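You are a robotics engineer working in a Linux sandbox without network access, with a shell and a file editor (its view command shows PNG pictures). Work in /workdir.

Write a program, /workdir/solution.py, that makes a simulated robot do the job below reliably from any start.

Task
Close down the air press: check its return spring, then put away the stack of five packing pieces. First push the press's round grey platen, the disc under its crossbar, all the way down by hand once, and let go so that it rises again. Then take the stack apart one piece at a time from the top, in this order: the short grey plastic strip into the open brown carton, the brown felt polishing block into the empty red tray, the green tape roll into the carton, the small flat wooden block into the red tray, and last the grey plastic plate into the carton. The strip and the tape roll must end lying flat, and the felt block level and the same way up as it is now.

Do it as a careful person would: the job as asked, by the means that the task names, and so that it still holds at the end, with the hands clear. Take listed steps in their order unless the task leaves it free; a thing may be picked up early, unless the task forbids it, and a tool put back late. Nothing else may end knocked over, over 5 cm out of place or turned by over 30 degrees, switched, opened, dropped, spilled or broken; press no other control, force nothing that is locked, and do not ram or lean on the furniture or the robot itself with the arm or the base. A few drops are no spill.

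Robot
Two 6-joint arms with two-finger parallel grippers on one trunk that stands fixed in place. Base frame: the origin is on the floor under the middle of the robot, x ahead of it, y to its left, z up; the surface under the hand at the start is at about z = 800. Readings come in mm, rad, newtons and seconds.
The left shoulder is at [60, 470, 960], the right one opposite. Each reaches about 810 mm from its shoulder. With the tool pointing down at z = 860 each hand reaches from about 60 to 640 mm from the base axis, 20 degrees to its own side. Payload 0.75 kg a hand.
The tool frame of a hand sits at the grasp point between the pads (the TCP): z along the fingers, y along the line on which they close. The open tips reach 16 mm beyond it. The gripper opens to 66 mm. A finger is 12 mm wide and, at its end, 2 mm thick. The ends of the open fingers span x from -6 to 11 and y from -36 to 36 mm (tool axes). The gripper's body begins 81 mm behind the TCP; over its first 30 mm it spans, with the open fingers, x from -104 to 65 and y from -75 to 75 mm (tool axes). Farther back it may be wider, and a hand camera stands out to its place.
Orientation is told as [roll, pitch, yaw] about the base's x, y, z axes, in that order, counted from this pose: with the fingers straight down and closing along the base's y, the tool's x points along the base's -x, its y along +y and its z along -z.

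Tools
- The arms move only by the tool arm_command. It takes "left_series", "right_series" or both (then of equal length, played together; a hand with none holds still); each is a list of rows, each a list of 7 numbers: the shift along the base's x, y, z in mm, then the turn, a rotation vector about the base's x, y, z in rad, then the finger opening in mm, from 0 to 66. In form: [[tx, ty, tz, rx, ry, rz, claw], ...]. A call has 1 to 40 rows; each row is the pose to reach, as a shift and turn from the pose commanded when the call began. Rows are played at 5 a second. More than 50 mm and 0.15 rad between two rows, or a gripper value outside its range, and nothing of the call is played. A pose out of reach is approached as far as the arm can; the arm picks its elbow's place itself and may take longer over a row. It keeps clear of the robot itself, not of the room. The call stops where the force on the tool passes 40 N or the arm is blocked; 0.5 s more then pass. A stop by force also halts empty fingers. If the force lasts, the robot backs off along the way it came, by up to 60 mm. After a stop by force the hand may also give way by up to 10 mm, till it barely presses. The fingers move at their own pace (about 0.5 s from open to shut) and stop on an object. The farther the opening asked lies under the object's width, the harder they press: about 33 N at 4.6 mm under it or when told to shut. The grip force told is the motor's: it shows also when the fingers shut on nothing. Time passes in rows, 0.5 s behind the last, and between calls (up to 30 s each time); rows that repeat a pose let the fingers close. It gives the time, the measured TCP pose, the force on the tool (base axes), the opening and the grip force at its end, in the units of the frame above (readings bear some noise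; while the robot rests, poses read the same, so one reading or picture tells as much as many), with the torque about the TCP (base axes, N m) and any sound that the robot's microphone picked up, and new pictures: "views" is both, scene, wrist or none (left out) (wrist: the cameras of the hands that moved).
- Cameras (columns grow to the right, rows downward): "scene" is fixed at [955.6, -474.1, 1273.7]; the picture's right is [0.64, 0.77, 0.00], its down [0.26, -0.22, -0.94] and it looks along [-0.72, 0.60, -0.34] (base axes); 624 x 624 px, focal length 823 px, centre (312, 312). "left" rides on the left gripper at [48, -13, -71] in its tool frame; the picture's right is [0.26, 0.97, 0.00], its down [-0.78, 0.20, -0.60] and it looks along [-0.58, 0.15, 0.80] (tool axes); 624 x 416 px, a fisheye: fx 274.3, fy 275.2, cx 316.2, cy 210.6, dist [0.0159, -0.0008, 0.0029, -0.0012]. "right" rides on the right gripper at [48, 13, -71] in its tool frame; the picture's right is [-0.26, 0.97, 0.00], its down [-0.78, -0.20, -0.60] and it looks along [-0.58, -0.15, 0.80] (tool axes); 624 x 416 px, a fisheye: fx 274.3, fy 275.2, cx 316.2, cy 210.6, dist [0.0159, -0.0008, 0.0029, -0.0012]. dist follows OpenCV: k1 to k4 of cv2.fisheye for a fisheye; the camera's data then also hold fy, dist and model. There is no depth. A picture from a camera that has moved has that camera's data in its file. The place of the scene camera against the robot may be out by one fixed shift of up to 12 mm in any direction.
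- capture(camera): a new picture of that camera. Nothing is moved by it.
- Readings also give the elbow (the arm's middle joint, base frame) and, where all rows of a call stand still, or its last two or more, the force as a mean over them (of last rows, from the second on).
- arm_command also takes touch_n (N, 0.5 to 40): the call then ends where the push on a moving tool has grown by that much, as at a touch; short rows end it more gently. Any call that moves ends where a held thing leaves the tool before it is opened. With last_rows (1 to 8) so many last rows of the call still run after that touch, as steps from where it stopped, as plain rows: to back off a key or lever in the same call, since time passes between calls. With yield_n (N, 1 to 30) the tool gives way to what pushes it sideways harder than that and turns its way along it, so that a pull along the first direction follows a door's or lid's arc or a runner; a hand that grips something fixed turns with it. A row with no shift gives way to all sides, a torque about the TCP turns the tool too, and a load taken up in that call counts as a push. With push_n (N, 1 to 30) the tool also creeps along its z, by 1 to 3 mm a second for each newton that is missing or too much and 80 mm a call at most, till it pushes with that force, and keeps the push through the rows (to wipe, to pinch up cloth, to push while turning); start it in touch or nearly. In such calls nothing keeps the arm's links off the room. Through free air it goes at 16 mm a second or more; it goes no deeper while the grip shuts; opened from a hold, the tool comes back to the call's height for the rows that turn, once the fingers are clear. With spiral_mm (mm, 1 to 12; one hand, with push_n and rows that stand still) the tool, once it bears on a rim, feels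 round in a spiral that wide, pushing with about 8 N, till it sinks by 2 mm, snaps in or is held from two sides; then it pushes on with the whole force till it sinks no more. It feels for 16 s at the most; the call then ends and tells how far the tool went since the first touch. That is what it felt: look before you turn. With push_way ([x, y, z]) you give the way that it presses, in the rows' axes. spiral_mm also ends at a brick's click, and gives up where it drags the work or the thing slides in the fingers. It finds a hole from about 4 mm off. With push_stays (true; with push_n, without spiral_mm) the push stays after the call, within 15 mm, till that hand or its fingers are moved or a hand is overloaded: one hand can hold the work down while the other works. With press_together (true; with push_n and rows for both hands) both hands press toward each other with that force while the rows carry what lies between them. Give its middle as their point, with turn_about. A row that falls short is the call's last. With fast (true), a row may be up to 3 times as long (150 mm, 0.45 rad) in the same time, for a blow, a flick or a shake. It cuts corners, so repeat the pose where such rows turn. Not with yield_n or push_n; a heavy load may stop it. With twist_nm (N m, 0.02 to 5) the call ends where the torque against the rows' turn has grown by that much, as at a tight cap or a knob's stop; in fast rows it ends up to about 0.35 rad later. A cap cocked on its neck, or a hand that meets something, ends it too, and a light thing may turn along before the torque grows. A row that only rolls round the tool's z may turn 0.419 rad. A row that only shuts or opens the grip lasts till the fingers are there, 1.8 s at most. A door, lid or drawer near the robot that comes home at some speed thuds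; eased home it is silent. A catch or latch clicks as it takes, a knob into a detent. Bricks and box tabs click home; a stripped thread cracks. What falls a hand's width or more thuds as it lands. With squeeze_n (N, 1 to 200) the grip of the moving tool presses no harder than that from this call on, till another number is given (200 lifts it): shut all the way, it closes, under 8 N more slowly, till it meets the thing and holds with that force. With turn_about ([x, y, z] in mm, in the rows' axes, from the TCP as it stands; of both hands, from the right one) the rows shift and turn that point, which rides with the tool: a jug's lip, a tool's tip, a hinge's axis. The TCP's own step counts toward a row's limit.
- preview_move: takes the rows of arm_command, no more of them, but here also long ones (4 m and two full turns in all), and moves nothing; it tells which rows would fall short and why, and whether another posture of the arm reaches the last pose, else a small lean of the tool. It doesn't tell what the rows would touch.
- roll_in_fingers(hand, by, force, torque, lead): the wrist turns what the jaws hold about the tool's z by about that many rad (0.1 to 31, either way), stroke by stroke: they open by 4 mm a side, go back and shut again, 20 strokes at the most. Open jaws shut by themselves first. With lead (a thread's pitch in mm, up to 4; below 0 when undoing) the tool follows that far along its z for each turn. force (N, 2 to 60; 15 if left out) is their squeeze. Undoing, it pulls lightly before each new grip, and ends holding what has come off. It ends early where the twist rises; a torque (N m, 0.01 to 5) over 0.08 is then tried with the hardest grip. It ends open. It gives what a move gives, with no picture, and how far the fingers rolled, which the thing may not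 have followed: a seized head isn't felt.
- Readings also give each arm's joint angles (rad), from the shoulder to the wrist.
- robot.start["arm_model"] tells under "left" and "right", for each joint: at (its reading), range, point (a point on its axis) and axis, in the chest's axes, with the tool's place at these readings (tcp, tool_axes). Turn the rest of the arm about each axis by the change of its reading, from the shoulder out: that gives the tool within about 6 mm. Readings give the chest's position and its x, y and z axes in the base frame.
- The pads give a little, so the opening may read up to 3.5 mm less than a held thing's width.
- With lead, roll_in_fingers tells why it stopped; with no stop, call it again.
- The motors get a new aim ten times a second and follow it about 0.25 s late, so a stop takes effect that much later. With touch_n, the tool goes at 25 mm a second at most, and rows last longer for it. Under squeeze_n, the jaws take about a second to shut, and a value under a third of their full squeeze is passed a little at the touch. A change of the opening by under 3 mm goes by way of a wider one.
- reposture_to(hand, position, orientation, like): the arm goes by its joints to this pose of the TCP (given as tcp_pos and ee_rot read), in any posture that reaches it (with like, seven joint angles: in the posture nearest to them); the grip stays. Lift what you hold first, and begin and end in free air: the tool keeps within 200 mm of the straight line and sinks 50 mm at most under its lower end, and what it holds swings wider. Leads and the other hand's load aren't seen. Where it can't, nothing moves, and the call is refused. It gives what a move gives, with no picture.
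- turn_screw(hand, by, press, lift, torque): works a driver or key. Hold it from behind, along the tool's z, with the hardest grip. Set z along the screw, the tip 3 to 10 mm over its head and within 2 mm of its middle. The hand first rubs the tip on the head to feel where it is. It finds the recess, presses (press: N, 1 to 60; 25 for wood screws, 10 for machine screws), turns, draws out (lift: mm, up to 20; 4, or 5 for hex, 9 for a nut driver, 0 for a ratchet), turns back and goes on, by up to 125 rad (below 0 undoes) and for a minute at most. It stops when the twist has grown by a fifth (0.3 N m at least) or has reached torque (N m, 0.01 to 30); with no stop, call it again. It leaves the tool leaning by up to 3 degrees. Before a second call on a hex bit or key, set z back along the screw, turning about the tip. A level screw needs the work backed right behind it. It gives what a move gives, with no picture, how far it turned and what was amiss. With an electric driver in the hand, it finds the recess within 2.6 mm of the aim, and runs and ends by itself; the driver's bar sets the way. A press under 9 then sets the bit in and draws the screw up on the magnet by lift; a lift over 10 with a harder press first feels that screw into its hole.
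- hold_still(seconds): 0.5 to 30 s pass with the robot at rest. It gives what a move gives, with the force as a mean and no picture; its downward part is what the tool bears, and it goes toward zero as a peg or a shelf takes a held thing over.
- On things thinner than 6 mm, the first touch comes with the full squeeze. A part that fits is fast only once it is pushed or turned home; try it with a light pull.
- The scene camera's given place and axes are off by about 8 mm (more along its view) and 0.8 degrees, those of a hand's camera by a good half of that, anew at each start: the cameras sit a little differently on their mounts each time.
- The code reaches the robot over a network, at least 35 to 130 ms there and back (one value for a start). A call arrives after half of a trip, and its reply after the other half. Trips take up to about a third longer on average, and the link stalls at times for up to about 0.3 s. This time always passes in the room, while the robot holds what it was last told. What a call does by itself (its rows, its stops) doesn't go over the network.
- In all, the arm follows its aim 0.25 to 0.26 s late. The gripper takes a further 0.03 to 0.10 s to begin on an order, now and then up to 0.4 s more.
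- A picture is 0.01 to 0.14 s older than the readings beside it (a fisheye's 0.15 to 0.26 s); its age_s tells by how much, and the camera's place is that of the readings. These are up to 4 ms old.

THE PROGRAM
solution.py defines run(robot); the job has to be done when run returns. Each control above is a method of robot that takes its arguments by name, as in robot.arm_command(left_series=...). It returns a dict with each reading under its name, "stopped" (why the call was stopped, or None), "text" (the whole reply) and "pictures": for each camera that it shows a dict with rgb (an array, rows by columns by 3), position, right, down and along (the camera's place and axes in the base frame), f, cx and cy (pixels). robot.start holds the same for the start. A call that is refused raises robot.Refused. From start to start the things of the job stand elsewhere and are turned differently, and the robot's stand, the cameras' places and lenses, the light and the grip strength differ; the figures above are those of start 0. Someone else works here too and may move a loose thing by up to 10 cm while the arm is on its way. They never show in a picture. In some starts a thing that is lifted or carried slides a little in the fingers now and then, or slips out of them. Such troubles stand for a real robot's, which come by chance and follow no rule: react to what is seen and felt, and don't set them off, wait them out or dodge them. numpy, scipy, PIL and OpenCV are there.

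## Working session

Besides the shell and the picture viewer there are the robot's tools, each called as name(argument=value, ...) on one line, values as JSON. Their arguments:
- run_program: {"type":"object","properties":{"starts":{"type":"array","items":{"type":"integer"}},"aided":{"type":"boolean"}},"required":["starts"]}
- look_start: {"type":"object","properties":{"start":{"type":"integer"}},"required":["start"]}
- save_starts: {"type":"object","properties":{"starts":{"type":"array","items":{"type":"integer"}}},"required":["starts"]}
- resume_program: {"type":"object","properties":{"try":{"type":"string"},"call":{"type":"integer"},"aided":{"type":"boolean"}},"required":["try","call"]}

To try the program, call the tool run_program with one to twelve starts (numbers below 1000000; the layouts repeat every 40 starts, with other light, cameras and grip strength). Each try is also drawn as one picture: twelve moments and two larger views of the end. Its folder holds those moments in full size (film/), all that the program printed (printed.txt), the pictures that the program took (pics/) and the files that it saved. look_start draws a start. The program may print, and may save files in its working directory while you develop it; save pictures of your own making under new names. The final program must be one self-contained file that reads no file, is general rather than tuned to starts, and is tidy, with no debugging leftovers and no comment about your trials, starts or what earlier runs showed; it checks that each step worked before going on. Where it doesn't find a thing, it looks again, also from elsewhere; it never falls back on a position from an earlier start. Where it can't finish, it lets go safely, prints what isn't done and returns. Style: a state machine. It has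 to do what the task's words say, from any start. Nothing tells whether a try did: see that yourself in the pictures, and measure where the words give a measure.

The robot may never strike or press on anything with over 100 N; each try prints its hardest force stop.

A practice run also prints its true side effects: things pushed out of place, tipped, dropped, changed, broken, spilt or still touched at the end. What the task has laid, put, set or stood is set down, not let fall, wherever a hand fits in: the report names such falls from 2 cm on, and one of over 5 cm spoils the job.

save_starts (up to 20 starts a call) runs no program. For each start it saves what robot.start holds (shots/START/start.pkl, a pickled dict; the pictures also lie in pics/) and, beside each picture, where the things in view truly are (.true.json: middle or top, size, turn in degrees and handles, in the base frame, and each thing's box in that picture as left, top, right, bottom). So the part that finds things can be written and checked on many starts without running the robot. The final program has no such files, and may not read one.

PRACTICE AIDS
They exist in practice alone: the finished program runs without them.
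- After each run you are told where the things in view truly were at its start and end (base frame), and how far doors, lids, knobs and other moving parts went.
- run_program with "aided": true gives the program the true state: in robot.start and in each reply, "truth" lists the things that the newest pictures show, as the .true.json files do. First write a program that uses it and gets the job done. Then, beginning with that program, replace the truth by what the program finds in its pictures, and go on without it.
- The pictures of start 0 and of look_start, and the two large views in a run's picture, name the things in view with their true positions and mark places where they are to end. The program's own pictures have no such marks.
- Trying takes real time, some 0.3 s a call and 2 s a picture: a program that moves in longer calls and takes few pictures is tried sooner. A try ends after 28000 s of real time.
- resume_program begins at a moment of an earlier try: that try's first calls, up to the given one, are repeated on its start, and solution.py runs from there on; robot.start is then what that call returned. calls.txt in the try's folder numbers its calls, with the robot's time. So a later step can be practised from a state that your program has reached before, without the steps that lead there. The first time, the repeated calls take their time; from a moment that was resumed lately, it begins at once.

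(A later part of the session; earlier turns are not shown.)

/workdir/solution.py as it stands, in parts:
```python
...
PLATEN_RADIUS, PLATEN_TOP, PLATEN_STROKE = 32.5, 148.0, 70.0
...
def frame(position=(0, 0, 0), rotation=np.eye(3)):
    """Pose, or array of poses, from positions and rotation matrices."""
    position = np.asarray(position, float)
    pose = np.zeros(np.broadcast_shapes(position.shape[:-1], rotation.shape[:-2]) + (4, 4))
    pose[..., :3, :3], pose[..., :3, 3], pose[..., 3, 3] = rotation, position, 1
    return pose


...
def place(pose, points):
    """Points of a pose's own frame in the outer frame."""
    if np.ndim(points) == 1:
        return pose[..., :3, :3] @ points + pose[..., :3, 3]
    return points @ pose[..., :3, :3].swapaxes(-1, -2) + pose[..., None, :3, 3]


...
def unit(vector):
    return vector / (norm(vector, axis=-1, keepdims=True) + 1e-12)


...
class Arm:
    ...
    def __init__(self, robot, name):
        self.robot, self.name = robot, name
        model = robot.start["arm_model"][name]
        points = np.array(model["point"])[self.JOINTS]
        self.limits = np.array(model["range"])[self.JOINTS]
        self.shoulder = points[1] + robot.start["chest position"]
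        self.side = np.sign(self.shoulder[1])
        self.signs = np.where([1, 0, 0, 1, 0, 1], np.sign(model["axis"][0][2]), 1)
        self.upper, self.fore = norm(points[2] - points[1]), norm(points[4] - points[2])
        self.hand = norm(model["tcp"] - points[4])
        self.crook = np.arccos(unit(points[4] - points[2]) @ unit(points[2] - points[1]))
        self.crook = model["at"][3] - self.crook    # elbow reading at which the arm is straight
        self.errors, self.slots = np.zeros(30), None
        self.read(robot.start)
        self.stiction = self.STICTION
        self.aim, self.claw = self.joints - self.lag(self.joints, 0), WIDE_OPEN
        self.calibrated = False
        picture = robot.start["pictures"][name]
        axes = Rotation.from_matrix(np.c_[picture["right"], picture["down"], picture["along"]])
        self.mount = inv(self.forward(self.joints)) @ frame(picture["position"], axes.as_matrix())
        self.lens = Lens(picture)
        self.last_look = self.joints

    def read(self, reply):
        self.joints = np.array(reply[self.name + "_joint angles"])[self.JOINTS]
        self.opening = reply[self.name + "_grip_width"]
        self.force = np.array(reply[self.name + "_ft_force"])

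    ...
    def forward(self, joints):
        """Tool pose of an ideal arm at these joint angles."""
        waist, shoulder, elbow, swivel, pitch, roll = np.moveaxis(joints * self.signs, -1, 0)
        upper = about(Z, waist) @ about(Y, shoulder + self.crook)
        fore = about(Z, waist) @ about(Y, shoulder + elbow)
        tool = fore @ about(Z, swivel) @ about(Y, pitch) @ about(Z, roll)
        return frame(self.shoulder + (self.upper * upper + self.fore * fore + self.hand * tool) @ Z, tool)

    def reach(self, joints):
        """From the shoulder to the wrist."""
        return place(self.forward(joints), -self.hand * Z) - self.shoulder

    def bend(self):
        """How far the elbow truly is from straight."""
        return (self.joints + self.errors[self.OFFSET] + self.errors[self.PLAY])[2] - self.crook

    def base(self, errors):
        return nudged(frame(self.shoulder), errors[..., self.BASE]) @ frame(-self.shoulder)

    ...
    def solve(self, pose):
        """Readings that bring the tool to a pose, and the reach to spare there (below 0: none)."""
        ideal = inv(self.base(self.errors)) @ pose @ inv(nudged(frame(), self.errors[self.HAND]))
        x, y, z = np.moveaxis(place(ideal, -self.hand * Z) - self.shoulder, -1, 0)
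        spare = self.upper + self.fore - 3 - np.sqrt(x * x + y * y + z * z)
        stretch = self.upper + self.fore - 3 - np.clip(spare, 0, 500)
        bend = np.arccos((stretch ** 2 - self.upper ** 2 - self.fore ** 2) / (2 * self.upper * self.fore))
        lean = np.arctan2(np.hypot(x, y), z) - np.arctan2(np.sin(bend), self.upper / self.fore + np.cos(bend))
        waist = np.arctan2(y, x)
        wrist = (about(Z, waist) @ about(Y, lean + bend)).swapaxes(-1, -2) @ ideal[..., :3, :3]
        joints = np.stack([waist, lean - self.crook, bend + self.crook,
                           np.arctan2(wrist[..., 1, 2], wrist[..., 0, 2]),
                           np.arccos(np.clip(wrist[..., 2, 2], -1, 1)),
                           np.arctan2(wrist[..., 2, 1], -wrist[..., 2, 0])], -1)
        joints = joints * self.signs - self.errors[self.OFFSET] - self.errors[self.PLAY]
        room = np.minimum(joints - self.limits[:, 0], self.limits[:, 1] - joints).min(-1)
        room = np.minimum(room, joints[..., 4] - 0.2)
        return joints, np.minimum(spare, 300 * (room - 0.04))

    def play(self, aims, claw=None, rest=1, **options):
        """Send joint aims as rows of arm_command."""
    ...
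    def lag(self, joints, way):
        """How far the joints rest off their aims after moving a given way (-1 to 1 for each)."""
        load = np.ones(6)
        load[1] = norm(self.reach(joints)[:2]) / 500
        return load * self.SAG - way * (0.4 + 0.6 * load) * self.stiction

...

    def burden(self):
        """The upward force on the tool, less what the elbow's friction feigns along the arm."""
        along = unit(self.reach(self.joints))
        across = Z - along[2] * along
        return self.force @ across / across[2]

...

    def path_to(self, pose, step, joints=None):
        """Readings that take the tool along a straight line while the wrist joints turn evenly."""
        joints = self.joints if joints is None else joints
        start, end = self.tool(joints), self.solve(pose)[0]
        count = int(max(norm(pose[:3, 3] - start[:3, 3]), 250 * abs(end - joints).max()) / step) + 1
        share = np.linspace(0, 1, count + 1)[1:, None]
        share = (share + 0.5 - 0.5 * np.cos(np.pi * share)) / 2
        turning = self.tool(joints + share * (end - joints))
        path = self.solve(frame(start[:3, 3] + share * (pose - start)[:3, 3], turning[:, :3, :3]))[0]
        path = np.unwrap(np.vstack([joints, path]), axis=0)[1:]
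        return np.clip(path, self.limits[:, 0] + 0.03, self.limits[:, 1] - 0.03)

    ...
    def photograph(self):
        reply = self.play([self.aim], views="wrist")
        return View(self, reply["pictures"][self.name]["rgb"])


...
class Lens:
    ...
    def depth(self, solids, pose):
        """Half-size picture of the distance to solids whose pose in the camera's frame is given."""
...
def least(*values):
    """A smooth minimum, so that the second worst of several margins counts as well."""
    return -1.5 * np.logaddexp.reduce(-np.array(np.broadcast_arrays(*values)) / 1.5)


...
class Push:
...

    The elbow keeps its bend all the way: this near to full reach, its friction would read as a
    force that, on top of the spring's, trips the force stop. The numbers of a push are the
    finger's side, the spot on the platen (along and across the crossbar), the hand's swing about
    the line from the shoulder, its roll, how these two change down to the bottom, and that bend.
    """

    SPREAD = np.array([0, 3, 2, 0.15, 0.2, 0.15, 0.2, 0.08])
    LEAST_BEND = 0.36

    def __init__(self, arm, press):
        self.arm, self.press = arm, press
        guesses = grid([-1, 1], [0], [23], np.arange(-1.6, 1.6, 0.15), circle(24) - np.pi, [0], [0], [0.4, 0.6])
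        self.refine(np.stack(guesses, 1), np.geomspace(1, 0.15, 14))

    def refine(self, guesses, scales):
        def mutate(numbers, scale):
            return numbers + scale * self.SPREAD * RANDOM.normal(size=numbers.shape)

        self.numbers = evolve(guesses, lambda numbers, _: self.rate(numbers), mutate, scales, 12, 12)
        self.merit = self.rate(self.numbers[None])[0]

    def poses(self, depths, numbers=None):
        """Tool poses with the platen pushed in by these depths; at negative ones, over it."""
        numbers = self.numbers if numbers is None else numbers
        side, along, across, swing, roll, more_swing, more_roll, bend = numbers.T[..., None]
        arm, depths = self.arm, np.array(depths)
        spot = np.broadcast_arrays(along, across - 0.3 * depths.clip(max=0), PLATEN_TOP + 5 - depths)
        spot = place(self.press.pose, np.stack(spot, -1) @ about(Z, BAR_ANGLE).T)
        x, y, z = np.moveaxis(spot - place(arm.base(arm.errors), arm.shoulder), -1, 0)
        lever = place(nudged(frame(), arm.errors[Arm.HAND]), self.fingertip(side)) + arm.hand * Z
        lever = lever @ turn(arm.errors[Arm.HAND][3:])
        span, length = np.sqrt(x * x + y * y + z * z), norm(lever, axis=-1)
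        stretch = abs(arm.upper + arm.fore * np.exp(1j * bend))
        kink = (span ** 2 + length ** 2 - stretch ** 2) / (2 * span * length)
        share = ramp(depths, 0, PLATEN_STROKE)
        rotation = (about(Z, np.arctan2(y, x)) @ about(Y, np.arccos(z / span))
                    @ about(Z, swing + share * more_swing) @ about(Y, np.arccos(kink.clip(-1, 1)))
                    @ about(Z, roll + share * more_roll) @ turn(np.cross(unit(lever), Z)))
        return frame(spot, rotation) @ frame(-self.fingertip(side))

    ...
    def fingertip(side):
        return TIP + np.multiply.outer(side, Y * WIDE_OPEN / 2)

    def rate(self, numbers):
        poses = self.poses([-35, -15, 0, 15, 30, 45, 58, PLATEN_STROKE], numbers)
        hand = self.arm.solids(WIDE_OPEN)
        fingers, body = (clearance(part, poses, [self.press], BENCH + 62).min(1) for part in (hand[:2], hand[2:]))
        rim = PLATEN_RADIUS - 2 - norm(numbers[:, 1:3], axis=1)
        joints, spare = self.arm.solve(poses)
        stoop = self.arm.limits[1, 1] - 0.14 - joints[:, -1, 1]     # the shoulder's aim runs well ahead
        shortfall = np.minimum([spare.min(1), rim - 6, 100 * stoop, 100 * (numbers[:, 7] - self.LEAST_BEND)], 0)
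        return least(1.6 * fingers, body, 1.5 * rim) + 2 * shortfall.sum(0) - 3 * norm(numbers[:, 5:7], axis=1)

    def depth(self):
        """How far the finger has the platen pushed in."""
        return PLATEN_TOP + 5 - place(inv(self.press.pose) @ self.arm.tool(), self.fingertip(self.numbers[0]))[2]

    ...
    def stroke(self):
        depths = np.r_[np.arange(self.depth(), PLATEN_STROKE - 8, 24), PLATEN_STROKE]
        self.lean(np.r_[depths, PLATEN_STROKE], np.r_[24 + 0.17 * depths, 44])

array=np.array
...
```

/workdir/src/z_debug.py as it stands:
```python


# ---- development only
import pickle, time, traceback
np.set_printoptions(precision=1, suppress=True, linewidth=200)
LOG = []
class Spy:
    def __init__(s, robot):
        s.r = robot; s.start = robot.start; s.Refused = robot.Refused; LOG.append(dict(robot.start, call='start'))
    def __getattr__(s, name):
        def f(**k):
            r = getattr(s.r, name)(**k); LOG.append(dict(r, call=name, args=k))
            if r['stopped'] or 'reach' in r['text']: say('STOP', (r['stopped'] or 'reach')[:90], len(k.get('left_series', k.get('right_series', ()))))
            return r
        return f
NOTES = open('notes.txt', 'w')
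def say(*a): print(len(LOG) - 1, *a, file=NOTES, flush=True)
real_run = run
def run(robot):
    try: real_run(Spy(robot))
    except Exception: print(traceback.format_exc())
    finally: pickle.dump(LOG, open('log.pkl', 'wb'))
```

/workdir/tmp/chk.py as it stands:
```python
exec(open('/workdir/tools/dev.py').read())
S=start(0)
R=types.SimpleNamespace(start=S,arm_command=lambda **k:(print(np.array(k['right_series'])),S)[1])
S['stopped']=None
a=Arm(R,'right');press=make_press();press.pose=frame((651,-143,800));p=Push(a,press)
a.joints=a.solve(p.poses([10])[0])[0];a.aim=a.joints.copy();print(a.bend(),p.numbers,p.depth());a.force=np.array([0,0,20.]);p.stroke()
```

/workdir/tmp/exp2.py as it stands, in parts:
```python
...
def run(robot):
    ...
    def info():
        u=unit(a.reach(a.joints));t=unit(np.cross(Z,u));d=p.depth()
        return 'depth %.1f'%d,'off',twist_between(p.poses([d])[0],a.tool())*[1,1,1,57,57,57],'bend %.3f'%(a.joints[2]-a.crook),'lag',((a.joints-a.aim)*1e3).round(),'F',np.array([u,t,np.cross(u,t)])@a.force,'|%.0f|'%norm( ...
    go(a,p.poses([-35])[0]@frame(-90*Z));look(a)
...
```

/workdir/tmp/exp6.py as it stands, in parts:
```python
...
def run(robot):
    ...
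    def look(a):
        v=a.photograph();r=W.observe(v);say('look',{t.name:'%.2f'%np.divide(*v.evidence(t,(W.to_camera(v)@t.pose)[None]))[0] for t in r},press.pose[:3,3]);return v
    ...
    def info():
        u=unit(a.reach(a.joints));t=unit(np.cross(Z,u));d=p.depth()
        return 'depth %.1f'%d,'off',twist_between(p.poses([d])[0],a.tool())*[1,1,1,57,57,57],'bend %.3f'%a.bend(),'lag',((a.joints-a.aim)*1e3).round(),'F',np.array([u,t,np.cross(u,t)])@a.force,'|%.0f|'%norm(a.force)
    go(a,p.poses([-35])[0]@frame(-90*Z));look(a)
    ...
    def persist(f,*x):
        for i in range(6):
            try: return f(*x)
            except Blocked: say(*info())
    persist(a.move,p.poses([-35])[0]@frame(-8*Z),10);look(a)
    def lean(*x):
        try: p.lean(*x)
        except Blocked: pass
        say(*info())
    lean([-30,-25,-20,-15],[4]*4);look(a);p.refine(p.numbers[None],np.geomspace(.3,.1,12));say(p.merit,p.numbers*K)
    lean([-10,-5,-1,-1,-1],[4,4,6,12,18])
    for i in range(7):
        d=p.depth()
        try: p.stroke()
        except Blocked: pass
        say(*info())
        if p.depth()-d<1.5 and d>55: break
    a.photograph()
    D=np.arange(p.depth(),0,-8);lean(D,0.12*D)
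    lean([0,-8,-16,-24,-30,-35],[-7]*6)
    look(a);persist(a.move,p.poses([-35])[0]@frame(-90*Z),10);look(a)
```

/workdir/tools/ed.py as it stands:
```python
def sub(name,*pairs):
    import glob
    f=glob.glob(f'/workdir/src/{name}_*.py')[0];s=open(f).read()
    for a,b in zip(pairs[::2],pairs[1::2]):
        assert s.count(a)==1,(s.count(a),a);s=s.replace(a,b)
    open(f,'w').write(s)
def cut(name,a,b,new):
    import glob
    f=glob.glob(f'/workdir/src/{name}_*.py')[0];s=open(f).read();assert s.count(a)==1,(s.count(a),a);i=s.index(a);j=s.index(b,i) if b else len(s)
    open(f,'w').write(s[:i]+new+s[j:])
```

```bash
cd /workdir && PYTHONPATH=tools python - <<'E'
from ed import *
sub('b','''        spare = self.upper + self.fore - 3 - np.sqrt(x * x + y * y + z * z)
        stretch = self.upper + self.fore - 3 - np.clip(spare, 0, 500)
''','''        spare = self.upper + self.fore - 1 - np.sqrt(x * x + y * y + z * z)
        stretch = self.upper + self.fore - 1 - np.clip(spare, 0, 500)
''')
cut('b','    def bend(','    def base(','')
cut('b','    def burden(','    def path_to(','''    def strain(self, joints, point, force):
        """How far a force on a point of the tool holds the joints off their aims."""
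        work = place(self.forward(joints + 1e-5 * np.eye(7, 6, -1)), point) @ force
        return (work[1:] - work[0]) / 1e-5 / self.STIFFNESS

    def lean(self, path, point, loads, way):
        """Move along a path of readings while a point of the tool bears the given forces."""
        friction = self.strain(self.joints, -self.hand * Z, self.force - self.load)
        felt = self.joints - self.lag(self.joints, 0) - self.strain(self.joints, point, self.load) - friction
        self.aim, self.load = np.r_[felt[:3], self.aim[3:]], 0 * Z
        self.play([joints - self.lag(joints, np.array(way)) - self.strain(joints, point, load)
                   for joints, load in zip(path, loads)])
        self.load = loads[-1]

''')
sub('b','''        self.stiction = self.STICTION
''','''        self.stiction, self.load = self.STICTION, 0 * Z
''')
sub('d','LEAST_BEND = 0.36','LEAST_BEND = 0.44','[0.4, 0.6])','[0.45, 0.7])',
'''np.exp(1j * bend))''','''np.exp(1j * (bend - 0.004 * (PLATEN_STROKE - depths.clip(min=0)))))''',
'''        return least(1.6 * fingers, body, 1.5 * rim) + 2 * shortfall.sum(0) - 3 * norm(numbers[:, 5:7], axis=1)''',
'''        ease = 9 + 20 * (numbers[:, 7] - self.LEAST_BEND)
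        return least(1.6 * fingers, body, 1.5 * rim, ease) + 2 * shortfall.sum(0) - 3 * norm(numbers[:, 5:7], axis=1)''')
cut('d','    def lean(','','''    def stroke(self, depths):
        """Push on through these depths with the shoulder at rest."""
        arm, path = self.arm, []
        variants = self.numbers + np.outer(np.linspace(-0.1, 0.3, 400), np.eye(8)[7])
        for options in arm.solve(self.poses(depths, variants))[0].swapaxes(0, 1):
            path.append(options[np.argmin(abs(options[:, 1] - arm.joints[1]))])
        outward = unit(arm.reach(arm.joints) * (1, 1, 0))
        loads = [(20 + 0.17 * depth) * Z - (5 + 0.22 * depth) * outward for depth in depths.clip(0, PLATEN_STROKE)]
        arm.lean(path, self.fingertip(self.numbers[0]), loads, (0, -0.5, 1, 0, 0, 0))

    def glide(self, depths, way):
        """Move through these depths; the spring, if it is pushed in, follows."""
        loads = [(depth > 0) * (8 + 0.13 * depth) * Z for depth in depths]
        self.arm.lean(self.arm.solve(self.poses(depths))[0], self.fingertip(self.numbers[0]), loads, (0, way, 0, 0, 0, 0))
''')
s=open('tmp/exp6.py').read().replace('a.bend()','(a.joints[2]-a.crook)')
i=s.index("    def lean(*x)")
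s=s[:i]+'''    def do(f,*x):
        try: f(*x)
        except Blocked: pass
        say(*info(),'sh %.3f'%a.joints[1],LOG[-1][a.name+'_ft_torque'])
    p.refine(p.numbers[None],np.geomspace(.3,.1,12));say(p.merit,p.numbers*K)
    do(p.glide,np.arange(-30,-9,5.),1)
    do(p.glide,np.array([-7,-4,-1.]),1)
    pickle.dump((len(LOG)-1,a.name,a.errors,a.aim,a.stiction,press.pose,p.numbers),open('state.pkl','wb'))
    for i in range(9):
        d=p.depth()
        do(p.stroke,np.arange(d,max(d+9,(d+80)/2),7 if d<30 else 4))
        if p.depth()-d<1.5 and d>55: break
    a.photograph()
    do(p.glide,np.arange(p.depth(),-36,-7),-1)
    look(a);persist(a.move,p.poses([-35])[0]@frame(-90*Z),10);look(a)
'''
open('tmp/exp6.py','w').write(s)
E
cat src/[a-y]_*.py tmp/exp6.py src/z_debug.py > solution.py; sed -i 's/p.stroke()/print(a.solve(p.poses([-35,0,35,70]))[0]*1e3);p.stroke(np.arange(10,45,7.));p.glide(np.arange(10,-20,-7.),-1)/;s/a.bend(),//' tmp/chk.py; python tmp/chk.py
```

```text
[ 1.   0.  22.5 -0.7 -2.7  0.  -0.1  0.5] 9.999999999999943
[[  761.8   965.5   420.9  -564.2  1269.8 -2622.7]
 [  742.9  1017.    420.9  -552.9  1264.7 -2624.4]
 [  733.    996.3   561.5  -532.   1168.5 -2625.7]
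 [  721.8   978.7   701.7  -518.3  1045.6 -2630.9]]
[[-13.   11.6 -14.5   0.    0.1   0.   66. ]
 [-14.7  12.8 -24.2   0.    0.1   0.   66. ]
 [-16.4  13.9 -33.8   0.    0.1   0.   66. ]
 [-18.1  15.  -43.2   0.    0.1   0.   66. ]
 [-19.9  16.  -52.4   0.    0.1   0.   66. ]
 [-19.9  16.  -52.4   0.    0.1   0.   66. ]]
[[  29.5    4.   -24.5   -0.     0.    -0.    66. ]
 [  58.9    5.   -51.    -0.1    0.    -0.1   66. ]
 [  87.7    2.8  -79.5   -0.1    0.    -0.1   66. ]
 [ 115.6   -2.5 -109.9   -0.1    0.1   -0.2   66. ]
 [ 142.3  -11.1 -141.8   -0.2    0.1   -0.2   66. ]
 [ 167.3  -22.9 -175.1   -0.2    0.1   -0.3   66. ]
 [ 190.3  -37.7 -209.7   -0.2    0.1   -0.3   66. ]
 [ 211.   -55.5 -245.2   -0.2    0.1   -0.4   66. ]
 [ 211.8  -55.3 -235.2   -0.2    0.1   -0.4   66. ]
 [ 215.6  -55.3 -199.2   -0.2    0.1   -0.4   66. ]
 [ 214.   -53.9 -192.2   -0.2    0.    -0.4   66. ]
 [ 212.4  -52.6 -185.3   -0.2    0.    -0.4   66. ]
 [ 212.4  -52.6 -185.3   -0.2    0.    -0.4   66. ]]
```

```bash
cd /workdir && PYTHONPATH=tools python - <<'E'
from ed import *
sub('d','LEAST_BEND = 0.44','LEAST_BEND = 0.42','bend - 0.004 *','bend - 0.003 *')
E
cat src/[a-y]_*.py tmp/exp6.py src/z_debug.py > solution.py; python tmp/chk.py | head -6
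```

```text
[ 1.   0.3 21.1 -0.6 -2.7 -0.  -0.   0.5] 10.000000000000114
[[  747.8   911.6   515.   -524.8  1214.3 -2671.9]
 [  729.    963.3   515.   -514.   1208.9 -2674.1]
 [  725.3   965.    620.2  -518.1  1126.7 -2655.1]
 [  720.5   969.    725.3  -528.1  1025.7 -2636.4]]
[[-12.8  10.3 -14.5   0.    0.1  -0.   66. ]
```

run_program(starts=[1,3], aided=true)

```text
start 1: the program ran to its end; ended at 86 s after 31 calls; force stops 9, the hardest at 40 N; side effects: none; picture: runs/020_start1/film.png
truly, at the start (base frame, mm): press platen middle [651.0, -93.0, 946.0], slid to -0.0 (shut 0.0, open 70.0); short grey plastic strip middle [360.0, -80.0, 882.0], turned -90.0 degrees; coaster carton middle [348.0, 107.0, 822.0], turned -8.0 degrees; felt polishing block middle [360.0, -80.0, 858.0], turned -90.0 degrees; red parts tray middle [295.0, -250.0, 816.0], turned -178.0 degrees; insulating tape middle [360.0, -80.0, 832.0], turned -90.0 degrees; wooden packing piece middle [360.0, -80.0, 819.0], turned -90.0 degrees; grey plastic plate middle [360.0, -80.0, 807.0], turned -90.0 degrees; clamp pad middle [527.0, -184.0, 830.0], slid to -0.0 (shut 0.0, open 30.0); pine blank middle [572.0, 197.0, 834.0], turned -88.0 degrees; pine blank middle [571.0, 197.0, 822.0], turned -88.0 degrees; pine blank middle [572.0, 197.0, 810.0], turned -90.0 degrees; black suction head middle [653.0, -345.0, 885.0], turned -90.0 degrees; blue parts box middle [570.0, 255.0, 822.0], turned -90.0 degrees; grooved pine coaster middle [669.0, -214.0, 864.0], turned -90.0 degrees
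truly, at the end (base frame, mm): press platen middle [651.0, -93.0, 946.0], slid to -0.0 (shut 0.0, open 70.0); short grey plastic strip middle [360.0, -80.0, 882.0], turned -90.0 degrees; coaster carton middle [348.0, 107.0, 822.0], turned -8.0 degrees; felt polishing block middle [360.0, -80.0, 858.0], turned -90.0 degrees; red parts tray middle [295.0, -250.0, 816.0], turned -178.0 degrees; insulating tape middle [360.0, -80.0, 832.0], turned -90.0 degrees; wooden packing piece middle [360.0, -80.0, 819.0], turned -90.0 degrees; grey plastic plate middle [360.0, -80.0, 807.0], turned -90.0 degrees; clamp pad middle [527.0, -184.0, 830.0], slid to -0.0 (shut 0.0, open 30.0); grooved pine coaster middle [669.0, -214.0, 864.0], turned -90.0 degrees; pine blank middle [572.0, 197.0, 834.0], turned -88.0 degrees; pine blank middle [571.0, 197.0, 822.0], turned -88.0 degrees; pine blank middle [572.0, 197.0, 810.0], turned -90.0 degrees; black suction head middle [653.0, -345.0, 885.0], turned -90.0 degrees; blue glue dauber middle [690.0, 195.0, 826.0], turned -80.0 degrees; transfer pusher middle [681.0, -319.0, 873.0], slid to -0.0 (shut 0.0, open 122.0)
truly, parts that move: press platen slides from 0 (shut) to 70 (open) mm: -0 at the start, -0 to 13.9 on the way, -0 at the end; clamp pad slides from 0 (shut) to 30 (open) mm: -0 at the start, -0 to -0 on the way, -0 at the end; fittings drawer slides from 0 (shut) to 340 (open) mm: 0 at the start, 0 to 0 on the way, 0 at the end; transfer pusher slides from 0 (shut) to 122 (open) mm: -0 at the start, -0 to -0 on the way, -0 at the end

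start 3: the program ran to its end; ended at 87 s after 31 calls; force stops 9, the hardest at 40 N; side effects: none; picture: runs/020_start3/film.png
truly, at the start (base frame, mm): press platen middle [701.0, -93.0, 946.0], slid to -0.0 (shut 0.0, open 70.0); short grey plastic strip middle [410.0, -80.0, 882.0], turned -90.0 degrees; coaster carton middle [466.0, 76.0, 822.0], turned -171.0 degrees; felt polishing block middle [410.0, -80.0, 858.0], turned -90.0 degrees; red parts tray middle [349.0, -269.0, 816.0], turned 163.0 degrees; insulating tape middle [410.0, -80.0, 832.0], turned -90.0 degrees; wooden packing piece middle [410.0, -80.0, 819.0], turned -90.0 degrees; grey plastic plate middle [410.0, -80.0, 807.0], turned -90.0 degrees; clamp pad middle [577.0, -184.0, 830.0], slid to -0.0 (shut 0.0, open 30.0); pine blank middle [622.0, 197.0, 834.0], turned -88.0 degrees
truly, at the end (base frame, mm): press platen middle [701.0, -93.0, 946.0], slid to -0.0 (shut 0.0, open 70.0); short grey plastic strip middle [410.0, -80.0, 882.0], turned -90.0 degrees; coaster carton middle [466.0, 76.0, 822.0], turned -171.0 degrees; felt polishing block middle [410.0, -80.0, 858.0], turned -90.0 degrees; red parts tray middle [349.0, -269.0, 816.0], turned 163.0 degrees; insulating tape middle [410.0, -80.0, 832.0], turned -90.0 degrees; wooden packing piece middle [410.0, -80.0, 819.0], turned -90.0 degrees; grey plastic plate middle [410.0, -80.0, 807.0], turned -90.0 degrees; clamp pad middle [577.0, -184.0, 830.0], slid to -0.0 (shut 0.0, open 30.0); grooved pine coaster middle [719.0, -214.0, 864.0], turned -90.0 degrees; pine blank middle [622.0, 197.0, 834.0], turned -88.0 degrees; pine blank middle [621.0, 197.0, 822.0], turned -88.0 degrees; pine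 blank middle [622.0, 197.0, 810.0], turned -90.0 degrees; black suction head middle [703.0, -345.0, 885.0], turned -90.0 degrees; transfer pusher middle [731.0, -319.0, 873.0], slid to -0.0 (shut 0.0, open 122.0); blue glue dauber middle [740.0, 195.0, 826.0], turned -80.0 degrees
truly, parts that move: press platen slides from 0 (shut) to 70 (open) mm: -0 at the start, -0 to 17.2 on the way, -0 at the end; clamp pad slides from 0 (shut) to 30 (open) mm: -0 at the start, -0 to -0 on the way, -0 at the end; fittings drawer slides from 0 (shut) to 340 (open) mm: 0 at the start, 0 to 0 on the way, 0 at the end; transfer pusher slides from 0 (shut) to 122 (open) mm: -0 at the start, -0 to -0 on the way, -0 at the end
```

```bash
cd /workdir && for s in 1 3; do tail -n +13 runs/020_start$s/notes.txt | cut -c1-190; done
```

```text
12 go gap 30 rows 10 err [ 0.6 -1.7 -1.2  0.2  0.8  0.4] [ -7.1  -7.3   9.2  20.6  -8.3 -13.5] [ 2.9 19.1 10.   2.   3.5  1.6]
13 look {'press': '0.85'} [640.2 -86.2 800. ]
13 8.839141800017222 [ -1.    1.3  21.3 -47.1  36.1   6.2  -0.1   0.5]
15 look {'press': '0.87'} [640.2 -86.2 800. ]
15 8.816185135396957 [ -1.    2.8  22.1 -45.7  34.9   4.9   1.3   0.5]
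16 depth -6.8 off [ 0.4  0.8 -0.2 -0.2 -0.2  0.2] bend 0.273 lag [-1.  4.  2. -2. -1. -4.] F [-25.4  -1.3   4.2] |26| sh 1.038 [0.19, -0.09, 0.24]
17 depth 0.3 off [ 2.8 -2.4 -0.3 -0.5 -0.2 -0. ] bend 0.265 lag [ -5.   6.  -6.  -1.   4. -11.] F [-4.9  1.   5. ] |7| sh 1.052 [-0.02, 0.01, 0.06]
18 STOP stopped in row 6 (right hand): the force on the tool passed its limit at 40 N (the reading 8
18 depth 14.4 off [ 2.7 -2.7 -1.5 -2.5 -0.4  1.5] bend 0.329 lag [ 0. 16.  8.  0.  0.  0.] F [-8.6  2.   3. ] |9| sh 1.040 [-0.03, -0.12, -0.07]
19 STOP stopped in row 4 (right hand): the force on the tool passed its limit at 40 N (the reading 7
19 depth 9.4 off [ 1.2 -1.4 -0.7 -1.1 -0.1  1.9] bend 0.354 lag [ 0. 16.  8.  0.  0.  0.] F [-12.9   1.7   3.7] |14| sh 1.018 [-0.03, -0.06, -0.04]
20 STOP stopped in row 4 (right hand): the force on the tool passed its limit at 40 N (the reading 8
20 depth 2.2 off [ 1.7 -0.8 -0.1 -0.2  0.   2.5] bend 0.369 lag [ 0. 16.  8.  0.  0.  0.] F [-19.5   0.3   5.9] |20| sh 1.000 [0.14, -0.15, 0.1]
21 STOP stopped in row 4 (right hand): the force on the tool passed its limit at 40 N (the reading 8
21 depth -3.7 off [ 1.7 -1.7 -0.2 -0.2 -0.5  2.7] bend 0.399 lag [ 0. 16.  8.  0.  0.  0.] F [-26.3  -0.3   3.1] |27| sh 0.979 [0.11, -0.19, 0.24]
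22 STOP stopped in row 4 (right hand): the force on the tool passed its limit at 40 N (the reading 8
22 depth -0.5 off [-0.8 -1.6 -0.5 -0.2 -1.1  3.2] bend 0.455 lag [ 0. 16.  8.  0.  0.  0.] F [-18.4   0.5   1.8] |18| sh 0.958 [0.09, -0.19, 0.18]
23 STOP stopped in row 5 (right hand): the force on the tool passed its limit at 40 N (the reading 8
23 depth 3.4 off [-0.8 -2.2 -0.6 -0.4 -1.2  3.3] bend 0.472 lag [ 0. 16.  8.  0.  0.  0.] F [-11.8   0.8   3. ] |12| sh 0.955 [0.08, -0.16, 0.14]
24 STOP stopped in row 5 (right hand): the force on the tool passed its limit at 40 N (the reading 8
24 depth 1.2 off [-2.  -1.6 -0.4  0.1 -1.4  4. ] bend 0.507 lag [ 0. 16.  8.  0.  0.  0.] F [-10.8   0.9   3.9] |12| sh 0.935 [0.01, -0.13, 0.01]
25 STOP stopped in row 5 (right hand): the force on the tool passed its limit at 40 N (the reading 8
25 depth 0.6 off [-1.6 -2.2 -0.1  0.8 -1.8  4.3] bend 0.537 lag [ 0. 16.  8.  0.  0.  0.] F [-15.9  -0.9   3.6] |16| sh 0.920 [0.02, -0.14, 0.13]
26 STOP stopped in row 4 (right hand): the force on the tool passed its limit at 40 N (the reading 8
26 depth -0.3 off [-1.2 -1.9 -0.2  0.9 -2.2  4.6] bend 0.549 lag [ 0. 16.  8.  0.  0.  0.] F [-17.1   0.4   1.9] |17| sh 0.915 [0.1, -0.19, 0.18]
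28 depth -28.8 off [ 0.1 -0.7 -0.  -0.   0.   0.1] bend 0.294 lag [-5. 38. 23.  1. -7.  2.] F [33.6  0.5 -6.5] |34| sh 0.995 [-0.13, 0.28, -0.26]
29 look {'press': '0.92'} [640.2 -86.2 800. ]
31 look {'press': '0.86'} [640.2 -86.2 800. ]
12 go gap 30 rows 12 err [ 1.   0.5 -1.7  0.3 -0.1  0.6] [ -4.   -1.1   9.    1.2 -19.5  -0.8] [ 2.4 19.1 10.7  2.7  2.9  1. ]
13 look {'press': '0.88'} [700.5 -97.2 800. ]
13 -0.14513036115186587 [ -1.    0.8  24.5 -39.   41.2   3.9   3.3   0.4]
15 look {'press': '0.91'} [700.5 -97.2 800. ]
15 -0.39127754728686315 [ -1.    0.8  24.5 -39.   41.2   3.9   3.3   0.4]
16 depth -1.5 off [-3.   0.9 -0.2 -0.2 -0.1  0.3] bend 0.261 lag [ -0. -20.  62. -14. -24.  18.] F [-25.3  -0.7   2.7] |25| sh 1.052 [0.11, -0.21, 0.14]
17 depth -0.6 off [ 4.3  0.8  0.   0.6 -1.   0.1] bend 0.178 lag [ -4.  16. -21.  -5. -13.   3.] F [-24.   -0.5   5.4] |25| sh 1.100 [0.1, -0.26, 0.15]
18 STOP stopped in row 7 (right hand): the force on the tool passed its limit at 40 N (the reading 8
18 depth 15.9 off [ 1.1 -0.5 -0.8 -1.2 -0.3  1. ] bend 0.254 lag [ 0. 17.  8.  0.  0.  0.] F [-14.   -0.7   3.4] |14| sh 1.080 [-0.04, -0.17, 0.01]
19 STOP stopped in row 4 (right hand): the force on the tool passed its limit at 40 N (the reading 7
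19 depth 11.7 off [ 0.  -0.2 -0.6 -0.9 -0.3  1.5] bend 0.284 lag [ 0. 17.  8.  0.  0.  0.] F [-7.7 -1.6  1. ] |8| sh 1.059 [0.11, 0.05, 0.12]
20 STOP stopped in row 4 (right hand): the force on the tool passed its limit at 40 N (the reading 7
20 depth 11.5 off [-0.5  0.1 -0.7 -1.  -0.4  1.8] bend 0.300 lag [ 0. 17.  8.  0.  0.  0.] F [-18.8   0.9   5.3] |20| sh 1.051 [-0.07, -0.16, -0.13]
21 STOP stopped in row 4 (right hand): the force on the tool passed its limit at 40 N (the reading 7
21 depth 6.5 off [-2.8 -0.4 -0.6 -0.8 -0.5  2.1] bend 0.347 lag [ 0. 16.  8.  0.  0.  0.] F [-13.2  -1.    2.1] |13| sh 1.021 [0.1, 0.01, 0.13]
22 STOP stopped in row 4 (right hand): the force on the tool passed its limit at 40 N (the reading 8
22 depth 0.5 off [-2.3  0.2 -0.4 -0.1 -1.1  2.4] bend 0.369 lag [ 0. 16.  8.  0.  0.  0.] F [-16.6   0.7   1.9] |17| sh 1.005 [0.08, -0.15, 0.05]
23 STOP stopped in row 4 (right hand): the force on the tool passed its limit at 40 N (the reading 8
23 depth -0.5 off [-1.9 -0.2 -0.6 -0.3 -1.4  2.6] bend 0.380 lag [ 0. 16.  8.  0.  0.  0.] F [-22.1  -1.3   0.9] |22| sh 1.000 [0.11, -0.21, 0.17]
24 STOP stopped in row 4 (right hand): the force on the tool passed its limit at 40 N (the reading 8
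24 depth 1.8 off [-4.3 -0.5 -1.  -0.8 -1.7  2.9] bend 0.422 lag [ 0. 16.  8.  0.  0.  0.] F [-14.2  -1.5   3.2] |15| sh 0.983 [-0.01, -0.19, 0.06]
25 STOP stopped in row 4 (right hand): the force on the tool passed its limit at 40 N (the reading 8
25 depth -0.4 off [-4.1 -1.5 -0.5  0.2 -2.   3.2] bend 0.458 lag [ 0. 16.  8.  0.  0.  0.] F [-13.9   0.3   2.7] |14| sh 0.963 [-0.03, -0.2, 0.04]
26 STOP stopped in row 4 (right hand): the force on the tool passed its limit at 40 N (the reading 8
26 depth -0.2 off [-4.1 -1.6 -0.6  0.4 -2.5  3.7] bend 0.488 lag [ 0. 16.  8.  0.  0.  0.] F [-15.7  -1.6   1.1] |16| sh 0.951 [0.03, -0.23, 0.14]
28 depth -44.5 off [ 2.5 -2.8  0.1 -0.1  0.3 -0.4] bend 0.157 lag [ -1.  49. -42.  15.  27. -22.] F [17.   0.4 -2.6] |17| sh 1.044 [-0.11, 0.29, -0.13]
29 look {'press': '0.92'} [700.6 -97.1 800. ]
31 look {'press': '0.87'} [700.6 -97.1 800. ]
```

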